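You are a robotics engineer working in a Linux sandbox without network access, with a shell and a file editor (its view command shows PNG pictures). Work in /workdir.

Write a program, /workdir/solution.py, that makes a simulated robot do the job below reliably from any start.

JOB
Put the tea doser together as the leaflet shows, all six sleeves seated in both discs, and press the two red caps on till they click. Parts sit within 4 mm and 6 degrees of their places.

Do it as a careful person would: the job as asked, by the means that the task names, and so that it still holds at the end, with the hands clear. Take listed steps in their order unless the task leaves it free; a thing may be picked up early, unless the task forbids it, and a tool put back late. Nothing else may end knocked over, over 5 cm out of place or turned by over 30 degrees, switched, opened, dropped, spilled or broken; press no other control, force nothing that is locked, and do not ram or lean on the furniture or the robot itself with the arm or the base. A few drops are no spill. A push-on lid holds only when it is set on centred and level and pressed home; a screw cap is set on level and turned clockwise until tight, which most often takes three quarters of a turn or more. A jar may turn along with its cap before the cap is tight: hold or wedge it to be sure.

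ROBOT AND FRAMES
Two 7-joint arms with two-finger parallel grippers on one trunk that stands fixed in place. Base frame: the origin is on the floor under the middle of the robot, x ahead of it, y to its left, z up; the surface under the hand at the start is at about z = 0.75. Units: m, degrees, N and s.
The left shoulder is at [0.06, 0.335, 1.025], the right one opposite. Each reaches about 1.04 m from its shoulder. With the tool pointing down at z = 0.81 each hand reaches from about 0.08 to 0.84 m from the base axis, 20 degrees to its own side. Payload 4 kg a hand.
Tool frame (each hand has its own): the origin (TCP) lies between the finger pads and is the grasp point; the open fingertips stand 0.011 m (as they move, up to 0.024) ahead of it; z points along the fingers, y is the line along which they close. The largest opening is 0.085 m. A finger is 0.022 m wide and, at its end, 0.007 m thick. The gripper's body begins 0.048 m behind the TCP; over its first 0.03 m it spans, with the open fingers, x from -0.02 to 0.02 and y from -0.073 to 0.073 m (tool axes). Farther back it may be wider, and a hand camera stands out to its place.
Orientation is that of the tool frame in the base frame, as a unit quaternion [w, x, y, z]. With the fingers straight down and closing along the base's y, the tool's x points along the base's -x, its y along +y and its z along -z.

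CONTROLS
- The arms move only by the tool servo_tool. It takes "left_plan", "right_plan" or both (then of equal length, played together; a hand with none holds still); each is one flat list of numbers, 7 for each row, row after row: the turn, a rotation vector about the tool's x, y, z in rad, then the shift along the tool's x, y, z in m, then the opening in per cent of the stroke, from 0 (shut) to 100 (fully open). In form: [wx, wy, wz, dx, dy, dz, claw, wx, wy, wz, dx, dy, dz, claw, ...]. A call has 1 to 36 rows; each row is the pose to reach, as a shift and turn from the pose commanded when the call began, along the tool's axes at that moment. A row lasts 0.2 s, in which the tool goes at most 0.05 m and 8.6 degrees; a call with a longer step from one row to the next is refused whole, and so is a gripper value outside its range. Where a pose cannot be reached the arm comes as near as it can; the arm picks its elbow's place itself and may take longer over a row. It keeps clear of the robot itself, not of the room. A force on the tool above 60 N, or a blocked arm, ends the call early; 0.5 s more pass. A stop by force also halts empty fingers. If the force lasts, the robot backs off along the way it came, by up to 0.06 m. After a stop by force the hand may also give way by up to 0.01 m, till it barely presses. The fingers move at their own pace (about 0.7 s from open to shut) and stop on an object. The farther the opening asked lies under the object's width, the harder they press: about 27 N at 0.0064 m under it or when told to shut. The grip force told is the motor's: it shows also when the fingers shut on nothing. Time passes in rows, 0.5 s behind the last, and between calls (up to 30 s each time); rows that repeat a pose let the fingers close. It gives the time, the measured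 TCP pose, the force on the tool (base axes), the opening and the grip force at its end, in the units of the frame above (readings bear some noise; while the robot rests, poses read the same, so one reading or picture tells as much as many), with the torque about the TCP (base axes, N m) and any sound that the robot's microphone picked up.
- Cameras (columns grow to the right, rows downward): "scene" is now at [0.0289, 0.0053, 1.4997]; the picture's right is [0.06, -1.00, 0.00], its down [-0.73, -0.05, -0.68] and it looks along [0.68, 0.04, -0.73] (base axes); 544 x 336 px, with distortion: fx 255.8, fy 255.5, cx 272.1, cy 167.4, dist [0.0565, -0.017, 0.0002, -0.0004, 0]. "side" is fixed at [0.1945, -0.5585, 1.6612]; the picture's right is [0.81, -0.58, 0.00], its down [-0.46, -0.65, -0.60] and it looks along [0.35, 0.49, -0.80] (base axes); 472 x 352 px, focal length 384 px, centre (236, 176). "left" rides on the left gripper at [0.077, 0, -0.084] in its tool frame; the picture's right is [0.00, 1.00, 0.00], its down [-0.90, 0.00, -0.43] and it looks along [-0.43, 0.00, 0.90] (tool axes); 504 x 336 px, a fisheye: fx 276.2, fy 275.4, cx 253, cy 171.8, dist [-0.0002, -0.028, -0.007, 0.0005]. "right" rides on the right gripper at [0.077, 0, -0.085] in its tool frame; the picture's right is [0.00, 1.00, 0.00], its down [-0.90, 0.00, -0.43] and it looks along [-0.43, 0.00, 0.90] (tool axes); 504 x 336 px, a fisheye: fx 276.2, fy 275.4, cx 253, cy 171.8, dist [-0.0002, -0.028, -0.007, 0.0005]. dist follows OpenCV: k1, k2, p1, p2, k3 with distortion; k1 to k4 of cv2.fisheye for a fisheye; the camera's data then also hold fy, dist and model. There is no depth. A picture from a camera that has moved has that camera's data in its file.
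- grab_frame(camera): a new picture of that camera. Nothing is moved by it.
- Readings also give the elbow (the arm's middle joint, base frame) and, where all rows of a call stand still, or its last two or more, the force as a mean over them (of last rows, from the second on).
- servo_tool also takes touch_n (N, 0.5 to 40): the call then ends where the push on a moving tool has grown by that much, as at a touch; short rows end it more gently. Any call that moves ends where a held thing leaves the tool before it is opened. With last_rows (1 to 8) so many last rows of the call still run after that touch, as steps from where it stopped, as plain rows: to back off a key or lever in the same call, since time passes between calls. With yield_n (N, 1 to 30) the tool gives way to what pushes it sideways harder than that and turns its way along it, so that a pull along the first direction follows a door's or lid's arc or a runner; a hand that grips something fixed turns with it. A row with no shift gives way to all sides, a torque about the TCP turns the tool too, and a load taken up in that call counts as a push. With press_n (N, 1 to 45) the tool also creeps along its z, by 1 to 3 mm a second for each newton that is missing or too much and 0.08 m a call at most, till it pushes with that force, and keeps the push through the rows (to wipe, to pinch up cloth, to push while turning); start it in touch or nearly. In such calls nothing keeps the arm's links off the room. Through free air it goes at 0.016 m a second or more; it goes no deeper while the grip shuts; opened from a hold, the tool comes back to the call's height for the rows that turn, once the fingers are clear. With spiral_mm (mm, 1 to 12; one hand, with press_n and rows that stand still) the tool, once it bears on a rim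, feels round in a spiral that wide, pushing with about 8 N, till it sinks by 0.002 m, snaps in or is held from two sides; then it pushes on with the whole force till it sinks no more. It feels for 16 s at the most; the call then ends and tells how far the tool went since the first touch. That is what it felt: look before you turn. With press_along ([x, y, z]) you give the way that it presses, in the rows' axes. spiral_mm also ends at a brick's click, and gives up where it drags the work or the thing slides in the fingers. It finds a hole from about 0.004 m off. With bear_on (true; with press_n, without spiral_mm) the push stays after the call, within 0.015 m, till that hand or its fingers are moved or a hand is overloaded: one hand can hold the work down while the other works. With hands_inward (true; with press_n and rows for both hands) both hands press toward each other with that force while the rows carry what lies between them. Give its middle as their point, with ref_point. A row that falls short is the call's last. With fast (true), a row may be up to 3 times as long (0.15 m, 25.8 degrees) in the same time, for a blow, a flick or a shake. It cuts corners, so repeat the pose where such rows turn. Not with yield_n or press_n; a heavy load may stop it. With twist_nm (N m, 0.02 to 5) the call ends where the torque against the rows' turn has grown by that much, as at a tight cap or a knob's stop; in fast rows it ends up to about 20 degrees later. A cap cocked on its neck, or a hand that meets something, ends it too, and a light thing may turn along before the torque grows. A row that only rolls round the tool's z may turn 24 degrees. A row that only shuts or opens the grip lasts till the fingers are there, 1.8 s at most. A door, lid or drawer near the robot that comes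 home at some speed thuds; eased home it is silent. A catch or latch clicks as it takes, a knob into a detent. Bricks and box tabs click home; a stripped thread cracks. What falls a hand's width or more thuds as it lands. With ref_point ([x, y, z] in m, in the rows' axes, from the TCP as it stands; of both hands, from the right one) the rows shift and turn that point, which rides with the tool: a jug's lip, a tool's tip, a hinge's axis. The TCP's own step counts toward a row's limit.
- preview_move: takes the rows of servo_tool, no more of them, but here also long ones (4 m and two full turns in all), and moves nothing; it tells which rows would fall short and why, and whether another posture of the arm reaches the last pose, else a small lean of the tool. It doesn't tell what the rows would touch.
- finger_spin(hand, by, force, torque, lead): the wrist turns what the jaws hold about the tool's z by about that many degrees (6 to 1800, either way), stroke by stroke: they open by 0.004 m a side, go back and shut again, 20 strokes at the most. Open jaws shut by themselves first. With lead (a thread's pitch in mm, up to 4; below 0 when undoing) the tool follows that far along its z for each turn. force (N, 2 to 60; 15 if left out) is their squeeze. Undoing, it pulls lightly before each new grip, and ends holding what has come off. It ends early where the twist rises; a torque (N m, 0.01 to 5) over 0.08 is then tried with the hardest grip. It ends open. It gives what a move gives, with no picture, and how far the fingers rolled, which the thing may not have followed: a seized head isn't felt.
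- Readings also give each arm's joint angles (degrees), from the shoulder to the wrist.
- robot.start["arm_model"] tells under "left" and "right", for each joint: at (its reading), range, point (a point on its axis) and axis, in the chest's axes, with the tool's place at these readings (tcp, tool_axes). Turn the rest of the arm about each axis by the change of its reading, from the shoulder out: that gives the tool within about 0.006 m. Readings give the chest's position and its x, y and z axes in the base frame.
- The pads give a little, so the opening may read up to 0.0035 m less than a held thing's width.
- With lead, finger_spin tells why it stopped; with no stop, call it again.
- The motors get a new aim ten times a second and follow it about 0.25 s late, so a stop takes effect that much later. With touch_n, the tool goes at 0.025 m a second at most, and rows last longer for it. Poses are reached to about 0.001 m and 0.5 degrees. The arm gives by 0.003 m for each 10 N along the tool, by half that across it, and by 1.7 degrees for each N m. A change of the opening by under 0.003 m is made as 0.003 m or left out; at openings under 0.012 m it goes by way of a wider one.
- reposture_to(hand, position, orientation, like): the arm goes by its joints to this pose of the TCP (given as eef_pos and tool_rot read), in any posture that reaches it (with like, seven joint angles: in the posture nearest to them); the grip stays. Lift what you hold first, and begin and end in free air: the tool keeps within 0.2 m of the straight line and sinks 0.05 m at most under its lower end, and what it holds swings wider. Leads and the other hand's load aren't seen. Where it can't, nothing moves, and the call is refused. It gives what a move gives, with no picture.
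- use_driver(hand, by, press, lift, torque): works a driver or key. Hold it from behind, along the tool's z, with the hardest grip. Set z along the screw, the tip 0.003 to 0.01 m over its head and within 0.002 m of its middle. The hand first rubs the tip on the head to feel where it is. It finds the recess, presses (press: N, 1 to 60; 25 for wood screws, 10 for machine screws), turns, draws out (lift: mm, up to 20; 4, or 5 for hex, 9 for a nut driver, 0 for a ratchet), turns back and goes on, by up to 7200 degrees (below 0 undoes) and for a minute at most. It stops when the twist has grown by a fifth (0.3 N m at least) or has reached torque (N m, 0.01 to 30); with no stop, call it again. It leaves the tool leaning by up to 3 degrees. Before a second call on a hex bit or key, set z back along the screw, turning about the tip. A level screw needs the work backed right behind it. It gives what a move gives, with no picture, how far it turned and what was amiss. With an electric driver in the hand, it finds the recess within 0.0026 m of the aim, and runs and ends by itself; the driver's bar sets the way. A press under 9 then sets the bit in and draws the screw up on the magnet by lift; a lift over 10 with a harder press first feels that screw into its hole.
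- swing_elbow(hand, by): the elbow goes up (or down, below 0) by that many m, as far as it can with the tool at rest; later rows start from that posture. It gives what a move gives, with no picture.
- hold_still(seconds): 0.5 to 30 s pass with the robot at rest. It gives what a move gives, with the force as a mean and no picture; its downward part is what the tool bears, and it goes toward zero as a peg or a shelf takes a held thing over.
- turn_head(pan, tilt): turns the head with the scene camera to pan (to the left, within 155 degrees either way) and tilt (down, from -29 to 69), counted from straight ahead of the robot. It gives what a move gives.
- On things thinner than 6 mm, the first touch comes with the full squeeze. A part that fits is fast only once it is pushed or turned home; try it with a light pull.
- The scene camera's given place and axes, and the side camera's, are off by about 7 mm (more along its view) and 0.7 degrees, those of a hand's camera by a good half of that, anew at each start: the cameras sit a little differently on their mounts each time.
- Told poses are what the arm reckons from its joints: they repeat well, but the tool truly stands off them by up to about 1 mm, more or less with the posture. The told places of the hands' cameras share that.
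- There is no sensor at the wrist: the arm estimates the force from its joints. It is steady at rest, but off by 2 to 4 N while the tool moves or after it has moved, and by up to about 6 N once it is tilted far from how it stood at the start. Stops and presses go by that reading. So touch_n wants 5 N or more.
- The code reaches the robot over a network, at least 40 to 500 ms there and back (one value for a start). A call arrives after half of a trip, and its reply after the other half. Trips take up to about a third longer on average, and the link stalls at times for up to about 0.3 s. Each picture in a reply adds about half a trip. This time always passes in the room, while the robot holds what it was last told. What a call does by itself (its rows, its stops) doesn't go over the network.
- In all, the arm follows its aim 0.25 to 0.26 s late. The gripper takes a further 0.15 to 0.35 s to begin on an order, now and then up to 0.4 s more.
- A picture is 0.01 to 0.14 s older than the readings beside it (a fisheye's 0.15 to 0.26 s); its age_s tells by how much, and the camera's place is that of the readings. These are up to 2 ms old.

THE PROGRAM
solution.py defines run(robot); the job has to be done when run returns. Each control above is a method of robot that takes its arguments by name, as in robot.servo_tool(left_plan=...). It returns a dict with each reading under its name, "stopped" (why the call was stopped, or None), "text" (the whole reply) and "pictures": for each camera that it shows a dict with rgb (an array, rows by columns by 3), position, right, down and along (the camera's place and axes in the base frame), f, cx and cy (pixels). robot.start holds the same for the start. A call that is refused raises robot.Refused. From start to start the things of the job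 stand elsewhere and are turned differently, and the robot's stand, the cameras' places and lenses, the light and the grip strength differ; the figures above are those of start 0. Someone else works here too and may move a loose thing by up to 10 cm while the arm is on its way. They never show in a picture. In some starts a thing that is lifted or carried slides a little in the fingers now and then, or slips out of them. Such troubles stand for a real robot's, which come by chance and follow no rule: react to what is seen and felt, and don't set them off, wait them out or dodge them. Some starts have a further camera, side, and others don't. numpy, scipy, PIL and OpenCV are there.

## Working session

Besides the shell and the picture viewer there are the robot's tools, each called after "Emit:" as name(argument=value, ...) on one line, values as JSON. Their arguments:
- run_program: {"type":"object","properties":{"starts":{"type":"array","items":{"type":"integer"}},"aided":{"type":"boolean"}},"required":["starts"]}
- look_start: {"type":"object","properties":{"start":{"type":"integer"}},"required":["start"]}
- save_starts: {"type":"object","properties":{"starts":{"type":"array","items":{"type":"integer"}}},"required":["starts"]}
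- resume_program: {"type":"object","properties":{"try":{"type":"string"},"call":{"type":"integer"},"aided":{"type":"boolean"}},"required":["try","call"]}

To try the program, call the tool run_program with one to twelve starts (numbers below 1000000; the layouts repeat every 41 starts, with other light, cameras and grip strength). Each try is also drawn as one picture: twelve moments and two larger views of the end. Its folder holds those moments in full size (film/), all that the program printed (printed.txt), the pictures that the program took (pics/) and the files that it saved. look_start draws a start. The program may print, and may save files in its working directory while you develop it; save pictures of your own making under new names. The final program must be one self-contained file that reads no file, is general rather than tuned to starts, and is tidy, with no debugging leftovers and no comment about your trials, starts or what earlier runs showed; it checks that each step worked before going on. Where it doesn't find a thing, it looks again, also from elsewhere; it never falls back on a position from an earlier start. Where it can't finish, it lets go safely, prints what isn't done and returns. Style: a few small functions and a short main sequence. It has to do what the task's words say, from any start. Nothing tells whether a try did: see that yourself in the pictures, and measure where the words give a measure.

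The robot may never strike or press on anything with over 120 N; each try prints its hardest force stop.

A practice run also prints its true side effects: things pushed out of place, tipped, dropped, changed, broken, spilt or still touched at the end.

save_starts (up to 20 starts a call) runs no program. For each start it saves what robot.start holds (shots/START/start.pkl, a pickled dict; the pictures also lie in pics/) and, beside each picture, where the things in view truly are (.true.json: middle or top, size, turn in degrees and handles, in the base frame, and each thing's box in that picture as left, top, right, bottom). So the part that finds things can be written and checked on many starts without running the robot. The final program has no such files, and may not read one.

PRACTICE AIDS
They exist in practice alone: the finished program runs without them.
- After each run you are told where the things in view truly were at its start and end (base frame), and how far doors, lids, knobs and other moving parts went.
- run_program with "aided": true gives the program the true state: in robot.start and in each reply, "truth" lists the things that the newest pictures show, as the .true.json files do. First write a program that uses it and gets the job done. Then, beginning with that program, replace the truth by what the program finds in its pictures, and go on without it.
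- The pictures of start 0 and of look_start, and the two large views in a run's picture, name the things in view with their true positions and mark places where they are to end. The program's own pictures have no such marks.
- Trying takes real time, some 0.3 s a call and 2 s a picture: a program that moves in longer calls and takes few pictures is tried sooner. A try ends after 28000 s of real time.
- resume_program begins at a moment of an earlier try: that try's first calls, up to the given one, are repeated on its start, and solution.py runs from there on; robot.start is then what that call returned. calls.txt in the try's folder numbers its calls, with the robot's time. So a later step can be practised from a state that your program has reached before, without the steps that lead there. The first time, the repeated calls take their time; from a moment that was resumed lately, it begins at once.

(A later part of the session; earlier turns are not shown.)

Emit:
run_program(starts=[1,2,4,6,10,16,22,28], aided=true)

```text
start 1: the program ran to its end; ended at 57 s after 24 calls; force stops 0; side effects: none; picture: runs/007_start1/film.png
truly, at the start (base frame, m): doser stand middle [0.601, 0.131, 0.844], turned -162.0 degrees; cup disc middle [0.629, 0.323, 0.769], turned -75.0 degrees; cover disc middle [0.629, 0.477, 0.768], turned -75.0 degrees; dosing sleeve middle [0.525, 0.522, 0.774], turned -90.0 degrees; dosing sleeve middle [0.525, 0.473, 0.774], turned -90.0 degrees; dosing sleeve middle [0.525, 0.424, 0.774], turned -90.0 degrees; dosing sleeve middle [0.525, 0.375, 0.774], turned -90.0 degrees; dosing sleeve middle [0.525, 0.326, 0.774], turned -90.0 degrees; dosing sleeve middle [0.525, 0.277, 0.774], turned -90.0 degrees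; spacer middle [0.521, -0.227, 0.777], turned -96.0 degrees; hopper bridge middle [0.53, -0.134, 0.77], turned -96.0 degrees; hopper middle [0.642, -0.122, 0.803], turned -96.0 degrees; hopper lid middle [0.631, -0.231, 0.768], turned -96.0 degrees; catch beaker middle [0.622, -0.329, 0.778], turned -96.0 degrees; retaining cap middle [0.516, -0.276, 0.762], turned -96.0 degrees; retaining cap middle [0.511, -0.326, 0.762], turned -96.0 degrees
truly, at the end (base frame, m): doser stand middle [0.601, 0.131, 0.844], turned -162.0 degrees; cup disc middle [0.629, 0.323, 0.769], turned -75.0 degrees; cover disc middle [0.629, 0.477, 0.768], turned -75.0 degrees; dosing sleeve middle [0.525, 0.522, 0.774], turned -90.0 degrees; dosing sleeve middle [0.525, 0.473, 0.774], turned -90.0 degrees; dosing sleeve middle [0.525, 0.424, 0.774], turned -90.0 degrees; dosing sleeve middle [0.525, 0.375, 0.774], turned -90.0 degrees; dosing sleeve middle [0.525, 0.326, 0.774], turned -90.0 degrees; dosing sleeve middle [0.525, 0.277, 0.774], turned -90.0 degrees; spacer middle [0.521, -0.227, 0.777], turned -96.0 degrees; hopper bridge middle [0.53, -0.134, 0.77], turned -96.0 degrees; hopper middle [0.642, -0.122, 0.803], turned -96.0 degrees; hopper lid middle [0.631, -0.231, 0.768], turned -96.0 degrees; catch beaker middle [0.622, -0.329, 0.778], turned -96.0 degrees; retaining cap middle [0.516, -0.276, 0.762], turned -96.0 degrees; retaining cap middle [0.511, -0.326, 0.762], turned -96.0 degrees
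      servo left 11 {} at [ 599.8  209.6 1069.7] miss [-0.3  0.4  0.2 -0.   0.2  0.1] F [-0.5 -1.6  1.2] open 85.1 None t=16.1  
      [pic 4 ]
      servo left 11 {} at [584.8 351.1 976.7] miss [-0.7 -0.1 -0.1  0.3  0.   0.3] F [-1.2 -0.3  1.4] open 85.1 None t=19.2  
      [pic 6 ]
      servo left 16 {} at [627.5 294.6 989.6] miss [ 0.2  0.5 -0.6 -0.   0.3 -0. ] F [-0.6 -0.2  0.8] open 85.1 None t=23.4  
      [pic 8 ]
      servo left 9 {} at [508.  290.3 976.4] miss [-0.1 -0.3 -0.4  0.1  0.2  0. ] F [-0.2  0.   1.4] open 85.1 None t=27.2  
      [pic 10 ]
      servo left 11 {} at [ 599.9    0.4 1029.8] miss [-0.3 -0.3  0.1 -0.  -0.2  0. ] F [-1.   0.3 -0.6] open 85.1 None t=31.1  
      [pic 12 ]
      servo left 16 {} at [ 469.7  459.9 1070.5] miss [-0.1  0.1 -0.6  0.1  0.1  0.1] F [ 0.4 -2.4  1.2] open 85.1 None t=35.2  
      servo right 11 {} at [ 601.3 -210.1 1069.9] miss [ 1.1  0.1  0.7 -0.2  0.1  0.1] F [-1.8  0.6  1.3] open 85.1 None t=38.1  
      [pic 15 ]
      servo right 11 {} at [ 584.1 -351.1  976.4] miss [-1.2 -0.5 -0.  -0.1  0.5  0.3] F [-0.1  2.9  0. ] open 85.1 None t=41.2  
      [pic 17 ]
      servo right 16 {} at [ 626.5 -294.9  988.8] miss [-0.6  0.3 -0.   0.2 -0.1  0.1] F [-1.3  0.9  0.7] open 85.1 None t=45.3  
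      [pic 19 ]
      servo right 9 {} at [ 507.9 -289.9  976.1] miss [-0.3 -0.1 -0.3  0.1  0.   0.1] F [0.  2.  1.3] open 85.1 None t=49.1  
      [pic 21 ]
      servo right 11 {} at [ 599.9   -0.3 1029.7] miss [-0.3  0.2  0.2  0.1 -0.3  0. ] F [0.  0.8 1.4] open 85.1 None t=53.0  
      [pic 23 ]
      servo right 16 {} at [ 470.  -460.2 1069.4] miss [-0.3  0.2  0.5  0.1 -0.   0. ] F [-0.9  1.7  0.5] open 85.1 None t=57.1

start 2: the program ran to its end; ended at 55 s after 24 calls; force stops 0; side effects: none; picture: runs/007_start2/film.png
truly, at the start (base frame, m): doser stand middle [0.774, 0.057, 0.844], turned -4.0 degrees; cup disc middle [0.713, 0.242, 0.769], turned -73.0 degrees; cover disc middle [0.707, 0.396, 0.768], turned -73.0 degrees; dosing sleeve middle [0.601, 0.437, 0.774], turned -88.0 degrees; dosing sleeve middle [0.603, 0.388, 0.774], turned -88.0 degrees; dosing sleeve middle [0.605, 0.339, 0.774], turned -88.0 degrees; dosing sleeve middle [0.607, 0.29, 0.774], turned -88.0 degrees; dosing sleeve middle [0.609, 0.241, 0.774], turned -88.0 degrees; dosing sleeve middle [0.61, 0.193, 0.774], turned -88.0 degrees; spacer middle [0.644, -0.319, 0.777], turned -98.0 degrees; hopper bridge middle [0.657, -0.227, 0.77], turned -98.0 degrees; hopper middle [0.77, -0.221, 0.803], turned -98.0 degrees; hopper lid middle [0.754, -0.329, 0.768], turned -98.0 degrees; catch beaker middle [0.739, -0.426, 0.778], turned -98.0 degrees; retaining cap middle [0.637, -0.369, 0.762], turned -98.0 degrees; retaining cap middle [0.629, -0.418, 0.762], turned -98.0 degrees
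truly, at the end (base frame, m): doser stand middle [0.774, 0.057, 0.844], turned -4.0 degrees; cup disc middle [0.713, 0.242, 0.769], turned -73.0 degrees; cover disc middle [0.707, 0.396, 0.768], turned -73.0 degrees; dosing sleeve middle [0.601, 0.437, 0.774], turned -88.0 degrees; dosing sleeve middle [0.603, 0.388, 0.774], turned -88.0 degrees; dosing sleeve middle [0.605, 0.339, 0.774], turned -88.0 degrees; dosing sleeve middle [0.607, 0.29, 0.774], turned -88.0 degrees; dosing sleeve middle [0.609, 0.241, 0.774], turned -88.0 degrees; dosing sleeve middle [0.61, 0.193, 0.774], turned -88.0 degrees; spacer middle [0.644, -0.319, 0.777], turned -98.0 degrees; hopper bridge middle [0.657, -0.227, 0.77], turned -98.0 degrees; hopper middle [0.77, -0.221, 0.803], turned -98.0 degrees; hopper lid middle [0.754, -0.329, 0.768], turned -98.0 degrees; catch beaker middle [0.739, -0.426, 0.778], turned -98.0 degrees; retaining cap middle [0.637, -0.369, 0.762], turned -98.0 degrees; retaining cap middle [0.629, -0.418, 0.762], turned -98.0 degrees
      servo left 11 {} at [ 599.9  209.5 1068.8] miss [-0.6  0.5  1.   0.4 -0.1 -0. ] F [-0.7  0.8  1.7] open 85.1 None t=15.7  
      [pic 4 ]
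      servo left 11 {} at [585.4 351.  976.7] miss [-0.4 -0.5  0.1 -0.   0.3  0.3] F [-0.9  4.9  1.9] open 85.1 None t=18.6  
      [pic 6 ]
      servo left 16 {} at [627.8 294.7 989.4] miss [ 0.4  0.6 -0.4 -0.   0.   0. ] F [-2.1  1.4 -1.5] open 85.1 None t=22.5  
      [pic 8 ]
      servo left 9 {} at [508.9 290.7 976.1] miss [ 0.4 -0.7  0.4  0.  -0.1 -0.1] F [ 0.   2.2 -0.7] open 85.1 None t=26.1  
      [pic 10 ]
      servo left 11 {} at [ 599.3   -0.1 1029.6] miss [-0.7  0.3  0.   0.2 -0.2  0.1] F [-1.2  1.4 -0.2] open 85.1 None t=29.9  
      [pic 12 ]
      servo left 16 {} at [ 470.2  460.4 1069.8] miss [ 0.1 -0.4  0.3 -0.1  0.1  0.1] F [-0.8  3.1 -1.1] open 85.1 None t=33.9  
      servo right 11 {} at [ 599.5 -209.3 1071.4] miss [ 0.2 -0.7 -1.5  0.2 -0.   0.1] F [-0.5  1.1  0. ] open 85.1 None t=36.7  
      [pic 15 ]
      servo right 11 {} at [ 585.3 -351.   976.8] miss [-0.4  0.4  0.   0.1  0.2 -0.3] F [-0.1  0.2 -1.9] open 85.1 None t=39.6  
      [pic 17 ]
      servo right 16 {} at [ 626.9 -294.8  989.1] miss [-0.3 -0.  -0.3  0.1  0.5 -0.2] F [ 0.7  0.  -0.2] open 85.1 None t=43.5  
      [pic 19 ]
      servo right 9 {} at [ 508.7 -290.2  976.4] miss [ 0.4  0.2  0.1 -0.   0.2  0.4] F [ 0.1  1.8 -0.3] open 85.1 None t=47.1  
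      [pic 21 ]
      servo right 11 {} at [ 599.2   -0.4 1029.6] miss [-1.   0.1 -0.1  0.  -0.1 -0. ] F [-0.9  1.9 -0.9] open 85.1 None t=50.9  
      [pic 23 ]
      servo right 16 {} at [ 470.  -460.2 1070. ] miss [-0.   0.2 -0.  -0.1  0.3 -0.1] F [-0.1  0.7 -0.1] open 85.1 None t=54.8

start 4: the program ran to its end; ended at 58 s after 24 calls; force stops 0; side effects: none; picture: runs/007_start4/film.png
truly, at the start (base frame, m): doser stand middle [0.691, -0.073, 0.844], turned -5.0 degrees; cup disc middle [0.67, 0.141, 0.769], turned -74.0 degrees; cover disc middle [0.666, 0.295, 0.768], turned -74.0 degrees; dosing sleeve middle [0.561, 0.338, 0.774], turned -89.0 degrees; dosing sleeve middle [0.562, 0.289, 0.774], turned -89.0 degrees; dosing sleeve middle [0.563, 0.24, 0.774], turned -89.0 degrees; dosing sleeve middle [0.565, 0.191, 0.774], turned -89.0 degrees; dosing sleeve middle [0.566, 0.142, 0.774], turned -89.0 degrees; dosing sleeve middle [0.567, 0.093, 0.774], turned -89.0 degrees; spacer middle [0.596, -0.419, 0.777], turned -94.0 degrees; hopper bridge middle [0.603, -0.326, 0.77], turned -94.0 degrees; hopper middle [0.715, -0.312, 0.803], turned -94.0 degrees; hopper lid middle [0.707, -0.421, 0.768], turned -94.0 degrees; catch beaker middle [0.699, -0.519, 0.778], turned -94.0 degrees; retaining cap middle [0.593, -0.469, 0.762], turned -94.0 degrees; retaining cap middle [0.589, -0.519, 0.762], turned -94.0 degrees
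truly, at the end (base frame, m): doser stand middle [0.691, -0.073, 0.844], turned -5.0 degrees; cup disc middle [0.67, 0.141, 0.769], turned -74.0 degrees; cover disc middle [0.666, 0.295, 0.768], turned -74.0 degrees; dosing sleeve middle [0.561, 0.338, 0.774], turned -89.0 degrees; dosing sleeve middle [0.562, 0.289, 0.774], turned -89.0 degrees; dosing sleeve middle [0.563, 0.24, 0.774], turned -89.0 degrees; dosing sleeve middle [0.565, 0.191, 0.774], turned -89.0 degrees; dosing sleeve middle [0.566, 0.142, 0.774], turned -89.0 degrees; dosing sleeve middle [0.567, 0.093, 0.774], turned -89.0 degrees; spacer middle [0.596, -0.419, 0.777], turned -94.0 degrees; hopper bridge middle [0.603, -0.326, 0.77], turned -94.0 degrees; hopper middle [0.715, -0.312, 0.803], turned -94.0 degrees; hopper lid middle [0.707, -0.421, 0.768], turned -94.0 degrees; catch beaker middle [0.699, -0.519, 0.778], turned -94.0 degrees; retaining cap middle [0.593, -0.469, 0.762], turned -94.0 degrees; retaining cap middle [0.589, -0.519, 0.762], turned -94.0 degrees
      servo left 11 {} at [ 600.7  209.9 1070.3] miss [ 0.8  0.1  0.1  0.1  0.1 -0.2] F [ 0.4 -0.1 -0.1] open 85.1 None t=15.8  
      [pic 4 ]
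      servo left 11 {} at [585.4 351.1 977.4] miss [-0.  -0.6 -0.5  0.2  0.3  0.1] F [1.6 1.7 2. ] open 85.1 None t=19.0  
      [pic 6 ]
      servo left 16 {} at [627.2 294.7 988.7] miss [-0.2  0.3  0.2  0.1  0.2  0. ] F [-0.5  0.3  1.3] open 85.1 None t=23.2  
      [pic 8 ]
      servo left 9 {} at [508.7 290.3 976.6] miss [ 0.6 -0.3 -0.1  0.   0.2 -0. ] F [ 2.6 -0.5  2.1] open 85.1 None t=27.1  
      [pic 10 ]
      servo left 11 {} at [ 600.8    0.2 1029.2] miss [ 0.2 -0.5  1.   0.   0.1  0. ] F [0.8 0.6 0.2] open 85.1 None t=31.0  
      [pic 12 ]
      servo left 16 {} at [ 470.   459.5 1070.3] miss [ 0.1  0.5 -0.3 -0.1  0.1 -0. ] F [ 1.7 -0.5  1.8] open 85.1 None t=35.2  
      servo right 11 {} at [ 598.6 -208.4 1070.4] miss [-1.1 -1.6 -1.   0.   0.1 -0.1] F [ 0.  -0.7  2.2] open 85.1 None t=38.1  
      [pic 15 ]
      servo right 11 {} at [ 585.1 -351.7  976.7] miss [-1.   0.6 -0.3 -0.   0.1 -0.1] F [-0.4 -0.9  0.6] open 85.1 None t=41.4  
      [pic 17 ]
      servo right 16 {} at [ 627.8 -294.9  989. ] miss [ 0.5 -0.5  0.1 -0.1 -0.1 -0.2] F [-0.2 -1.1  1.9] open 85.1 None t=45.6  
      [pic 19 ]
      servo right 9 {} at [ 508.5 -290.3  975.8] miss [-0.1  0.3  0.4 -0.1  0.  -0. ] F [-0.8  0.1  1.8] open 85.1 None t=49.5  
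      [pic 21 ]
      servo right 11 {} at [ 599.7   -0.4 1029.4] miss [-0.7  0.3  0.3  0.   0.  -0.1] F [-0.5 -1.   1.2] open 85.1 None t=53.5  
      [pic 23 ]
      servo right 16 {} at [ 469.7 -460.  1070.3] miss [-0.1 -0.  -0.4  0.   0.1 -0.1] F [-1.2 -0.2  0.6] open 85.1 None t=57.7

start 6: the program ran to its end; ended at 55 s after 24 calls; force stops 0; side effects: none; picture: runs/007_start6/film.png
truly, at the start (base frame, m): doser stand middle [0.734, -0.09, 0.844], turned 176.0 degrees; cup disc middle [0.67, 0.108, 0.769], turned -74.0 degrees; cover disc middle [0.667, 0.262, 0.768], turned -74.0 degrees; dosing sleeve middle [0.562, 0.306, 0.774], turned -89.0 degrees; dosing sleeve middle [0.563, 0.257, 0.774], turned -89.0 degrees; dosing sleeve middle [0.564, 0.208, 0.774], turned -89.0 degrees; dosing sleeve middle [0.565, 0.159, 0.774], turned -89.0 degrees; dosing sleeve middle [0.566, 0.11, 0.774], turned -89.0 degrees; dosing sleeve middle [0.567, 0.061, 0.774], turned -89.0 degrees; spacer middle [0.583, -0.392, 0.777], turned -96.0 degrees; hopper bridge middle [0.593, -0.3, 0.77], turned -96.0 degrees; hopper middle [0.705, -0.289, 0.803], turned -96.0 degrees; hopper lid middle [0.693, -0.399, 0.768], turned -96.0 degrees; catch beaker middle [0.682, -0.496, 0.778], turned -96.0 degrees; retaining cap middle [0.578, -0.442, 0.762], turned -96.0 degrees; retaining cap middle [0.572, -0.492, 0.762], turned -96.0 degrees
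truly, at the end (base frame, m): doser stand middle [0.734, -0.09, 0.844], turned 176.0 degrees; cup disc middle [0.67, 0.108, 0.769], turned -74.0 degrees; cover disc middle [0.667, 0.262, 0.768], turned -74.0 degrees; dosing sleeve middle [0.562, 0.306, 0.774], turned -89.0 degrees; dosing sleeve middle [0.563, 0.257, 0.774], turned -89.0 degrees; dosing sleeve middle [0.564, 0.208, 0.774], turned -89.0 degrees; dosing sleeve middle [0.565, 0.159, 0.774], turned -89.0 degrees; dosing sleeve middle [0.566, 0.11, 0.774], turned -89.0 degrees; dosing sleeve middle [0.567, 0.061, 0.774], turned -89.0 degrees; spacer middle [0.583, -0.392, 0.777], turned -96.0 degrees; hopper bridge middle [0.593, -0.3, 0.77], turned -96.0 degrees; hopper middle [0.705, -0.289, 0.803], turned -96.0 degrees; hopper lid middle [0.693, -0.399, 0.768], turned -96.0 degrees; catch beaker middle [0.682, -0.496, 0.778], turned -96.0 degrees; retaining cap middle [0.578, -0.442, 0.762], turned -96.0 degrees; retaining cap middle [0.572, -0.492, 0.762], turned -96.0 degrees
      servo left 11 {} at [ 599.9  209.4 1069.6] miss [-0.3  0.6  0.3 -0.1  0.1  0.1] F [-2.2 -1.8  3.2] open 85.3 None t=16.3  
      [pic 4 ]
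      servo left 11 {} at [585.2 350.6 977.5] miss [ 0.3 -0.2 -0.4  0.   0.1  0.1] F [ 0.2 -2.   3.9] open 85.3 None t=19.1  
      [pic 6 ]
      servo left 16 {} at [627.4 294.9 989.5] miss [ 0.3  0.2 -0.5  0.1 -0.   0. ] F [-1.4  1.2  2.9] open 85.3 None t=23.0  
      [pic 8 ]
      servo left 9 {} at [508.1 289.9 976.8] miss [ 0.3  0.1 -0.6 -0.1 -0.2 -0.1] F [ 0.8 -2.7  4.7] open 85.3 None t=26.6  
      [pic 10 ]
      servo left 11 {} at [ 599.7    0.3 1029.4] miss [-0.6 -0.2  0.3  0.1  0.  -0.2] F [-0.6 -3.1  4.1] open 85.3 None t=30.3  
      [pic 12 ]
      servo left 16 {} at [ 470.5  460.4 1070.8] miss [ 0.8 -0.4 -0.5  0.1 -0.   0.1] F [-0.4 -1.1  2.9] open 85.3 None t=34.2  
      servo right 11 {} at [ 601.  -209.7 1070.8] miss [ 1.3 -0.3 -0.3 -0.2 -0.2  0.2] F [-0.8 -0.9 -0.6] open 85.3 None t=37.0  
      [pic 15 ]
      servo right 11 {} at [ 585.  -350.3  976.4] miss [-0.2 -0.2  0.6  0.1  0.4 -0.1] F [0.1 0.2 0.2] open 85.3 None t=39.8  
      [pic 17 ]
      servo right 16 {} at [ 627.4 -294.4  988.8] miss [-0.2 -0.6  0.1  0.2  0.2 -0.1] F [-0.6 -0.7 -0.3] open 85.3 None t=43.7  
      [pic 19 ]
      servo right 9 {} at [ 508.7 -290.   976. ] miss [ 0.1  0.   0.4 -0.1  0.  -0. ] F [ 0.2 -0.4 -0.2] open 85.3 None t=47.2  
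      [pic 21 ]
      servo right 11 {} at [ 599.4   -0.2 1030. ] miss [-0.5 -0.  -0.3 -0.1  0.2  0.1] F [-0.1 -0.4 -0.1] open 85.3 None t=50.9  
      [pic 23 ]
      servo right 16 {} at [ 470.5 -460.6 1070. ] miss [ 0.5  0.6  0.2  0.3 -0.  -0.2] F [ 0.1  1.6 -0.7] open 85.3 None t=54.7

start 10: the program ran to its end; ended at 57 s after 24 calls; force stops 0; side effects: none; picture: runs/007_start10/film.png
truly, at the start (base frame, m): doser stand middle [0.771, -0.085, 0.844], turned 0.0 degrees; cup disc middle [0.726, 0.098, 0.769], turned -78.0 degrees; cover disc middle [0.733, 0.252, 0.768], turned -78.0 degrees; dosing sleeve middle [0.632, 0.302, 0.774], turned -93.0 degrees; dosing sleeve middle [0.629, 0.254, 0.774], turned -93.0 degrees; dosing sleeve middle [0.627, 0.205, 0.774], turned -93.0 degrees; dosing sleeve middle [0.624, 0.156, 0.774], turned -93.0 degrees; dosing sleeve middle [0.622, 0.107, 0.774], turned -93.0 degrees; dosing sleeve middle [0.619, 0.058, 0.774], turned -93.0 degrees; spacer middle [0.655, -0.454, 0.777], turned -96.0 degrees; hopper bridge middle [0.664, -0.362, 0.77], turned -96.0 degrees; hopper middle [0.776, -0.35, 0.803], turned -96.0 degrees; hopper lid middle [0.765, -0.459, 0.768], turned -96.0 degrees; catch beaker middle [0.756, -0.557, 0.778], turned -96.0 degrees; retaining cap middle [0.65, -0.504, 0.762], turned -96.0 degrees; retaining cap middle [0.645, -0.554, 0.762], turned -96.0 degrees
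truly, at the end (base frame, m): doser stand middle [0.771, -0.085, 0.844], turned 0.0 degrees; cup disc middle [0.726, 0.098, 0.769], turned -78.0 degrees; cover disc middle [0.733, 0.252, 0.768], turned -78.0 degrees; dosing sleeve middle [0.632, 0.302, 0.774], turned -93.0 degrees; dosing sleeve middle [0.629, 0.254, 0.774], turned -93.0 degrees; dosing sleeve middle [0.627, 0.205, 0.774], turned -93.0 degrees; dosing sleeve middle [0.624, 0.156, 0.774], turned -93.0 degrees; dosing sleeve middle [0.622, 0.107, 0.774], turned -93.0 degrees; dosing sleeve middle [0.619, 0.058, 0.774], turned -93.0 degrees; spacer middle [0.655, -0.454, 0.777], turned -96.0 degrees; hopper bridge middle [0.664, -0.362, 0.77], turned -96.0 degrees; hopper middle [0.776, -0.35, 0.803], turned -96.0 degrees; hopper lid middle [0.765, -0.459, 0.768], turned -96.0 degrees; catch beaker middle [0.756, -0.557, 0.778], turned -96.0 degrees; retaining cap middle [0.65, -0.504, 0.762], turned -96.0 degrees; retaining cap middle [0.645, -0.554, 0.762], turned -96.0 degrees
      servo left 11 {} at [ 600.7  209.7 1069.2] miss [ 0.3  0.3  1.  -0.1 -0.  -0. ] F [-1.5  0.9  2.3] open 85.3 None t=15.7  
      [pic 4 ]
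      servo left 11 {} at [585.  350.3 977.3] miss [ 0.3  0.2 -0.1  0.2  0.1  0.1] F [ 0.9 -1.7  2.1] open 85.3 None t=18.8  
      [pic 6 ]
      servo left 16 {} at [627.5 295.4 988.4] miss [ 0.3 -0.1  0.6  0.   0.2  0.1] F [-0.3 -0.6 -0.5] open 85.3 None t=23.0  
      [pic 8 ]
      servo left 9 {} at [508.6 289.8 976.9] miss [ 0.7  0.2 -0.3 -0.   0.2  0.1] F [ 0.2 -1.4  2.4] open 85.3 None t=26.8  
      [pic 10 ]
      servo left 11 {} at [ 600.2    0.3 1029. ] miss [-0.4 -0.4  0.9  0.2 -0.1 -0.2] F [ 0.1 -0.2  1.4] open 85.3 None t=30.7  
      [pic 12 ]
      servo left 16 {} at [ 470.7  459.8 1070.1] miss [ 0.7  0.2  0.2 -0.1  0.1 -0. ] F [-0.7 -1.   1. ] open 85.3 None t=34.8  
      servo right 11 {} at [ 600.  -210.1 1069.3] miss [-0.3  0.1  0.6 -0.4 -0.1  0. ] F [ 0.1 -0.8  4.3] open 85.3 None t=37.7  
      [pic 15 ]
      servo right 11 {} at [ 584.5 -350.7  976.7] miss [-0.5 -0.4  0.  -0.4  0.1 -0. ] F [ 0.5 -2.5  1.7] open 85.3 None t=40.9  
      [pic 17 ]
      servo right 16 {} at [ 627.2 -294.8  988.5] miss [-0.2 -0.2  0.4 -0.1 -0.1 -0. ] F [0.4 1.2 0.7] open 85.3 None t=45.0  
      [pic 19 ]
      servo right 9 {} at [ 508.  -290.3  976. ] miss [-0.3  0.3 -0.1  0.1  0.1 -0.3] F [ 0.7 -1.6  4.4] open 85.3 None t=48.7  
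      [pic 21 ]
      servo right 11 {} at [ 600.5   -0.6 1028.9] miss [-0.3  0.7  1.1 -0.3  0.1  0. ] F [ 0.4 -1.8  3.5] open 85.3 None t=52.7  
      [pic 23 ]
      servo right 16 {} at [ 470.2 -460.  1070.8] miss [ 0.5 -0.  -0.6  0.2 -0.2  0. ] F [1.5 0.3 4.3] open 85.3 None t=56.8

start 16: the program ran to its end; ended at 58 s after 24 calls; force stops 0; side effects: none; picture: runs/007_start16/film.png
truly, at the start (base frame, m): doser stand middle [0.749, 0.054, 0.844], turned -89.0 degrees; cup disc middle [0.712, 0.28, 0.769], turned -76.0 degrees; cover disc middle [0.713, 0.434, 0.768], turned -76.0 degrees; dosing sleeve middle [0.61, 0.481, 0.774], turned -91.0 degrees; dosing sleeve middle [0.609, 0.432, 0.774], turned -91.0 degrees; dosing sleeve middle [0.609, 0.383, 0.774], turned -91.0 degrees; dosing sleeve middle [0.608, 0.334, 0.774], turned -91.0 degrees; dosing sleeve middle [0.608, 0.285, 0.774], turned -91.0 degrees; dosing sleeve middle [0.607, 0.236, 0.774], turned -91.0 degrees; spacer middle [0.626, -0.296, 0.777], turned -84.0 degrees; hopper bridge middle [0.616, -0.204, 0.77], turned -84.0 degrees; hopper middle [0.723, -0.169, 0.803], turned -84.0 degrees; hopper lid middle [0.735, -0.279, 0.768], turned -84.0 degrees; catch beaker middle [0.745, -0.376, 0.778], turned -84.0 degrees; retaining cap middle [0.632, -0.346, 0.762], turned -84.0 degrees; retaining cap middle [0.637, -0.396, 0.762], turned -84.0 degrees
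truly, at the end (base frame, m): doser stand middle [0.749, 0.054, 0.844], turned -89.0 degrees; cup disc middle [0.712, 0.28, 0.769], turned -76.0 degrees; cover disc middle [0.713, 0.434, 0.768], turned -76.0 degrees; dosing sleeve middle [0.61, 0.481, 0.774], turned -91.0 degrees; dosing sleeve middle [0.609, 0.432, 0.774], turned -91.0 degrees; dosing sleeve middle [0.609, 0.383, 0.774], turned -91.0 degrees; dosing sleeve middle [0.608, 0.334, 0.774], turned -91.0 degrees; dosing sleeve middle [0.608, 0.285, 0.774], turned -91.0 degrees; dosing sleeve middle [0.607, 0.236, 0.774], turned -91.0 degrees; spacer middle [0.626, -0.296, 0.777], turned -84.0 degrees; hopper bridge middle [0.616, -0.204, 0.77], turned -84.0 degrees; hopper middle [0.723, -0.169, 0.803], turned -84.0 degrees; hopper lid middle [0.735, -0.279, 0.768], turned -84.0 degrees; catch beaker middle [0.745, -0.376, 0.778], turned -84.0 degrees; retaining cap middle [0.632, -0.346, 0.762], turned -84.0 degrees; retaining cap middle [0.637, -0.396, 0.762], turned -84.0 degrees
      servo left 11 {} at [ 599.9  209.8 1070.7] miss [ 0.2  0.2 -0.7 -0.1  0.2 -0.2] F [-0.6 -0.6  0.2] open 85.1 None t=17.1  
      [pic 4 ]
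      servo left 11 {} at [585.4 350.5 977.5] miss [ 0.4 -0.3 -0.3  0.   0.3  0.2] F [-0.1  0.7  0.3] open 85.1 None t=20.2  
      [pic 6 ]
      servo left 16 {} at [627.3 294.4 989.5] miss [-0.1  0.6 -0.6 -0.1  0.2 -0.1] F [ 0.6  1.3 -0.3] open 85.1 None t=24.3  
      [pic 8 ]
      servo left 9 {} at [508.4 289.9 976.4] miss [ 0.2  0.1 -0.1  0.  -0.1 -0. ] F [ 0.9 -0.4 -0.9] open 85.1 None t=28.1  
      [pic 10 ]
      servo left 11 {} at [ 599.2    0.  1029.9] miss [-0.7  0.3 -0.3 -0.   0.1  0.1] F [0.8 0.7 0.8] open 85.1 None t=32.0  
      [pic 12 ]
      servo left 16 {} at [ 470.3  460.2 1070.3] miss [ 0.4 -0.2 -0.1 -0.2 -0.  -0.2] F [ 1.3 -0.9 -1.6] open 85.1 None t=36.1  
      servo right 11 {} at [ 600.3 -209.6 1071.1] miss [ 0.8 -0.4 -0.8  0.1 -0.   0.2] F [-0.3 -0.2  0.2] open 85.1 None t=39.0  
      [pic 15 ]
      servo right 11 {} at [ 585.6 -350.7  977.1] miss [0.1 0.6 0.  0.2 0.2 0. ] F [ 0.  -0.7  2.9] open 85.1 None t=42.1  
      [pic 17 ]
      servo right 16 {} at [ 627.7 -294.4  989.2] miss [ 0.1 -0.8 -0.2  0.1  0.2  0.1] F [ 0.1 -2.5  0.8] open 85.1 None t=46.2  
      [pic 19 ]
      servo right 9 {} at [ 507.9 -290.4  976.3] miss [-0.2  0.4 -0.4 -0.   0.   0.1] F [ 1.4 -1.4 -0.4] open 85.1 None t=50.0  
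      [pic 21 ]
      servo right 11 {} at [ 599.7   -0.3 1030.2] miss [-0.2  0.2 -0.4  0.   0.  -0.1] F [ 1.  -1.7  1.5] open 85.1 None t=54.0  
      [pic 23 ]
      servo right 16 {} at [ 470.  -460.1 1069.8] miss [-0.1  0.1  0.2  0.2 -0.  -0.1] F [-0.2 -0.8  1.4] open 85.1 None t=58.1

start 22: the program ran to its end; ended at 58 s after 24 calls; force stops 0; side effects: none; picture: runs/007_start22/film.png
truly, at the start (base frame, m): doser stand middle [0.715, -0.053, 0.844], turned -87.0 degrees; cup disc middle [0.668, 0.175, 0.769], turned -78.0 degrees; cover disc middle [0.677, 0.329, 0.768], turned -78.0 degrees; dosing sleeve middle [0.575, 0.38, 0.774], turned -93.0 degrees; dosing sleeve middle [0.573, 0.331, 0.774], turned -93.0 degrees; dosing sleeve middle [0.57, 0.282, 0.774], turned -93.0 degrees; dosing sleeve middle [0.567, 0.233, 0.774], turned -93.0 degrees; dosing sleeve middle [0.565, 0.184, 0.774], turned -93.0 degrees; dosing sleeve middle [0.562, 0.135, 0.774], turned -93.0 degrees; spacer middle [0.62, -0.402, 0.777], turned -89.0 degrees; hopper bridge middle [0.617, -0.309, 0.77], turned -89.0 degrees; hopper middle [0.727, -0.283, 0.803], turned -89.0 degrees; hopper lid middle [0.729, -0.393, 0.768], turned -89.0 degrees; catch beaker middle [0.732, -0.491, 0.778], turned -89.0 degrees; retaining cap middle [0.621, -0.452, 0.762], turned -89.0 degrees; retaining cap middle [0.622, -0.502, 0.762], turned -89.0 degrees
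truly, at the end (base frame, m): doser stand middle [0.715, -0.053, 0.844], turned -87.0 degrees; cup disc middle [0.668, 0.175, 0.769], turned -78.0 degrees; cover disc middle [0.677, 0.329, 0.768], turned -78.0 degrees; dosing sleeve middle [0.575, 0.38, 0.774], turned -93.0 degrees; dosing sleeve middle [0.573, 0.331, 0.774], turned -93.0 degrees; dosing sleeve middle [0.57, 0.282, 0.774], turned -93.0 degrees; dosing sleeve middle [0.567, 0.233, 0.774], turned -93.0 degrees; dosing sleeve middle [0.565, 0.184, 0.774], turned -93.0 degrees; dosing sleeve middle [0.562, 0.135, 0.774], turned -93.0 degrees; spacer middle [0.62, -0.402, 0.777], turned -89.0 degrees; hopper bridge middle [0.617, -0.309, 0.77], turned -89.0 degrees; hopper middle [0.727, -0.283, 0.803], turned -89.0 degrees; hopper lid middle [0.729, -0.393, 0.768], turned -89.0 degrees; catch beaker middle [0.732, -0.491, 0.778], turned -89.0 degrees; retaining cap middle [0.621, -0.452, 0.762], turned -89.0 degrees; retaining cap middle [0.622, -0.502, 0.762], turned -89.0 degrees
      servo left 11 {} at [ 601.   210.  1069.5] miss [ 0.7 -0.   0.9  0.1 -0.2 -0.2] F [-0.1  0.5 -1.2] open 85.2 None t=15.9  
      [pic 4 ]
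      servo left 11 {} at [584.8 351.  976.4] miss [-0.8 -0.   0.2  0.2  0.1 -0. ] F [-0.1 -1.5 -0.5] open 85.2 None t=19.0  
      [pic 6 ]
      servo left 16 {} at [627.3 294.5 988.7] miss [-0.2  0.5  0.2 -0.   0.1 -0.1] F [0.8 0.7 0.1] open 85.2 None t=23.2  
      [pic 8 ]
      servo left 9 {} at [509.4 289.9 976.2] miss [ 0.8  0.1  0.7  0.2  0.2 -0.2] F [-0.3 -2.6 -2.1] open 85.2 None t=27.1  
      [pic 10 ]
      servo left 11 {} at [ 599.9   -0.2 1028.8] miss [-0.6  0.2  1.   0.3 -0.1 -0. ] F [ 0.2 -1.9  0.1] open 85.2 None t=31.0  
      [pic 12 ]
      servo left 16 {} at [ 470.4  460.5 1070.6] miss [ 0.6 -0.5 -0.4  0.1  0.1  0.2] F [-0.6 -1.5 -0.5] open 85.2 None t=35.2  
      servo right 11 {} at [ 600.7 -211.2 1069.8] miss [ 0.5  1.2  0.5 -0.  -0.3  0.1] F [-1.7  1.1 -0.5] open 85.2 None t=38.1  
      [pic 15 ]
      servo right 11 {} at [ 585.4 -349.9  976.5] miss [ 0.3 -0.   0.8 -0.   0.4  0.2] F [1.  0.6 0. ] open 85.2 None t=41.3  
      [pic 17 ]
      servo right 16 {} at [ 626.8 -294.1  989. ] miss [-0.8 -0.5 -0.3  0.   0.1  0.1] F [-1.   0.8  0.8] open 85.2 None t=45.6  
      [pic 19 ]
      servo right 9 {} at [ 508.4 -289.9  976.2] miss [ 0.1 -0.1  0.   0.3  0.  -0. ] F [-0.1  1.5  0.4] open 85.2 None t=49.4  
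      [pic 21 ]
      servo right 11 {} at [ 600.5    0.2 1029.7] miss [ 0.3 -0.   0.5  0.2  0.2  0. ] F [-0.5  0.9 -0.7] open 85.2 None t=53.4  
      [pic 23 ]
      servo right 16 {} at [ 469.9 -459.8 1070.4] miss [ 0.1 -0.2 -0.4  0.   0.1 -0. ] F [0.5 1.4 0. ] open 85.2 None t=57.6

start 28: the program ran to its end; ended at 59 s after 24 calls; force stops 0; side effects: none; picture: runs/007_start28/film.png
truly, at the start (base frame, m): doser stand middle [0.559, -0.049, 0.844], turned -93.0 degrees; cup disc middle [0.579, 0.173, 0.769], turned -75.0 degrees; cover disc middle [0.579, 0.327, 0.768], turned -75.0 degrees; dosing sleeve middle [0.475, 0.372, 0.774], turned -90.0 degrees; dosing sleeve middle [0.475, 0.323, 0.774], turned -90.0 degrees; dosing sleeve middle [0.475, 0.274, 0.774], turned -90.0 degrees; dosing sleeve middle [0.475, 0.225, 0.774], turned -90.0 degrees; dosing sleeve middle [0.475, 0.176, 0.774], turned -90.0 degrees; dosing sleeve middle [0.475, 0.127, 0.774], turned -90.0 degrees; spacer middle [0.498, -0.399, 0.777], turned -93.0 degrees; hopper bridge middle [0.503, -0.306, 0.77], turned -93.0 degrees; hopper middle [0.614, -0.289, 0.803], turned -93.0 degrees; hopper lid middle [0.608, -0.399, 0.768], turned -93.0 degrees; catch beaker middle [0.603, -0.497, 0.778], turned -93.0 degrees; retaining cap middle [0.495, -0.449, 0.762], turned -93.0 degrees; retaining cap middle [0.493, -0.499, 0.762], turned -93.0 degrees
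truly, at the end (base frame, m): doser stand middle [0.559, -0.049, 0.844], turned -93.0 degrees; cup disc middle [0.579, 0.173, 0.769], turned -75.0 degrees; cover disc middle [0.579, 0.327, 0.768], turned -75.0 degrees; dosing sleeve middle [0.475, 0.372, 0.774], turned -90.0 degrees; dosing sleeve middle [0.475, 0.323, 0.774], turned -90.0 degrees; dosing sleeve middle [0.475, 0.274, 0.774], turned -90.0 degrees; dosing sleeve middle [0.475, 0.225, 0.774], turned -90.0 degrees; dosing sleeve middle [0.475, 0.176, 0.774], turned -90.0 degrees; dosing sleeve middle [0.475, 0.127, 0.774], turned -90.0 degrees; spacer middle [0.498, -0.399, 0.777], turned -93.0 degrees; hopper bridge middle [0.503, -0.306, 0.77], turned -93.0 degrees; hopper middle [0.614, -0.289, 0.803], turned -93.0 degrees; hopper lid middle [0.608, -0.399, 0.768], turned -93.0 degrees; catch beaker middle [0.603, -0.497, 0.778], turned -93.0 degrees; retaining cap middle [0.495, -0.449, 0.762], turned -93.0 degrees; retaining cap middle [0.493, -0.499, 0.762], turned -93.0 degrees
      servo left 11 {} at [ 600.8  209.9 1068.9] miss [ 0.2  0.1  1.3  0.2 -0.   0.1] F [-1.1 -0.9  2.5] open 85.3 None t=18.3  
      [pic 4 ]
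      servo left 11 {} at [584.3 350.6 976.8] miss [-0.5  0.6 -0.1  0.1  0.   0. ] F [ 1.  -1.8  3.6] open 85.3 None t=21.4  
      [pic 6 ]
      servo left 16 {} at [627.1 295.1 989.6] miss [ 0.2 -0.1 -0.6 -0.   0.2 -0.2] F [-1.5 -0.5 -0.7] open 85.3 None t=25.5  
      [pic 8 ]
      servo left 9 {} at [508.5 290.2 976.5] miss [ 0.4 -0.2 -0.1  0.1  0.2 -0.2] F [ 0.3 -1.   2.3] open 85.3 None t=29.2  
      [pic 10 ]
      servo left 11 {} at [ 599.5   -0.1 1029.3] miss [-0.7  0.3  0.4 -0.3 -0.1 -0. ] F [ 0.3 -0.1  1.4] open 85.3 None t=33.1  
      [pic 12 ]
      servo left 16 {} at [ 470.2  459.8 1071. ] miss [ 0.6  0.2 -0.8 -0.1 -0.  -0. ] F [ 0.3 -1.3  0.2] open 85.3 None t=37.1  
      servo right 11 {} at [ 600.  -209.6 1069.8] miss [-0.1 -0.4  0.2 -0.1 -0.1 -0. ] F [-0.1 -0.9 -0.9] open 85.3 None t=40.0  
      [pic 15 ]
      servo right 11 {} at [ 585.  -350.7  976.7] miss [-0.3  0.   0.2  0.2  0.2  0.1] F [ 1.2  0.3 -1.9] open 85.3 None t=43.1  
      [pic 17 ]
      servo right 16 {} at [ 627.1 -295.1  988.9] miss [-0.   0.1  0.   0.2  0.  -0.1] F [ 0.6 -0.1 -0.9] open 85.3 None t=47.1  
      [pic 19 ]
      servo right 9 {} at [ 508.5 -290.3  976.6] miss [ 0.4  0.3 -0.2 -0.1  0.1 -0. ] F [-0.2  0.4 -0.5] open 85.3 None t=50.8  
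      [pic 21 ]
      servo right 11 {} at [ 600.1   -0.3 1029.2] miss [-0.4  0.3  0.7 -0.4  0.1  0.1] F [-0.5  0.6 -0.2] open 85.3 None t=54.7  
      [pic 23 ]
      servo right 16 {} at [ 469.6 -459.9 1069.9] miss [-0.4 -0.1 -0.1  0.2  0.1  0. ] F [-1.   1.2 -1.7] open 85.3 None t=58.7
```

```bash
cd /workdir; grep -H TRUTH runs/0*/printed.txt | cut -c1-120; cat runs/*_start2/printed.txt | cut -c1-200
```

```text
      servo left 11 {} at [ 599.9  209.5 1068.8] miss [-0.6  0.5  1.   0.4 -0.1 -0. ] F [-0.7  0.8  1.7] open 85.1 None t=15.7  
      [pic 4 ]
      servo left 11 {} at [585.4 351.  976.7] miss [-0.4 -0.5  0.1 -0.   0.3  0.3] F [-0.9  4.9  1.9] open 85.1 None t=18.6  
      [pic 6 ]
      servo left 16 {} at [627.8 294.7 989.4] miss [ 0.4  0.6 -0.4 -0.   0.   0. ] F [-2.1  1.4 -1.5] open 85.1 None t=22.5  
      [pic 8 ]
      servo left 9 {} at [508.9 290.7 976.1] miss [ 0.4 -0.7  0.4  0.  -0.1 -0.1] F [ 0.   2.2 -0.7] open 85.1 None t=26.1  
      [pic 10 ]
      servo left 11 {} at [ 599.3   -0.1 1029.6] miss [-0.7  0.3  0.   0.2 -0.2  0.1] F [-1.2  1.4 -0.2] open 85.1 None t=29.9  
      [pic 12 ]
      servo left 16 {} at [ 470.2  460.4 1069.8] miss [ 0.1 -0.4  0.3 -0.1  0.1  0.1] F [-0.8  3.1 -1.1] open 85.1 None t=33.9  
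      servo right 11 {} at [ 599.5 -209.3 1071.4] miss [ 0.2 -0.7 -1.5  0.2 -0.   0.1] F [-0.5  1.1  0. ] open 85.1 None t=36.7  
      [pic 15 ]
      servo right 11 {} at [ 585.3 -351.   976.8] miss [-0.4  0.4  0.   0.1  0.2 -0.3] F [-0.1  0.2 -1.9] open 85.1 None t=39.6  
      [pic 17 ]
      servo right 16 {} at [ 626.9 -294.8  989.1] miss [-0.3 -0.  -0.3  0.1  0.5 -0.2] F [ 0.7  0.  -0.2] open 85.1 None t=43.5  
      [pic 19 ]
      servo right 9 {} at [ 508.7 -290.2  976.4] miss [ 0.4  0.2  0.1 -0.   0.2  0.4] F [ 0.1  1.8 -0.3] open 85.1 None t=47.1  
      [pic 21 ]
      servo right 11 {} at [ 599.2   -0.4 1029.6] miss [-1.   0.1 -0.1  0.  -0.1 -0. ] F [-0.9  1.9 -0.9] open 85.1 None t=50.9  
      [pic 23 ]
      servo right 16 {} at [ 470.  -460.2 1070. ] miss [-0.   0.2 -0.  -0.1  0.3 -0.1] F [-0.1  0.7 -0.1] open 85.1 None t=54.8  
```

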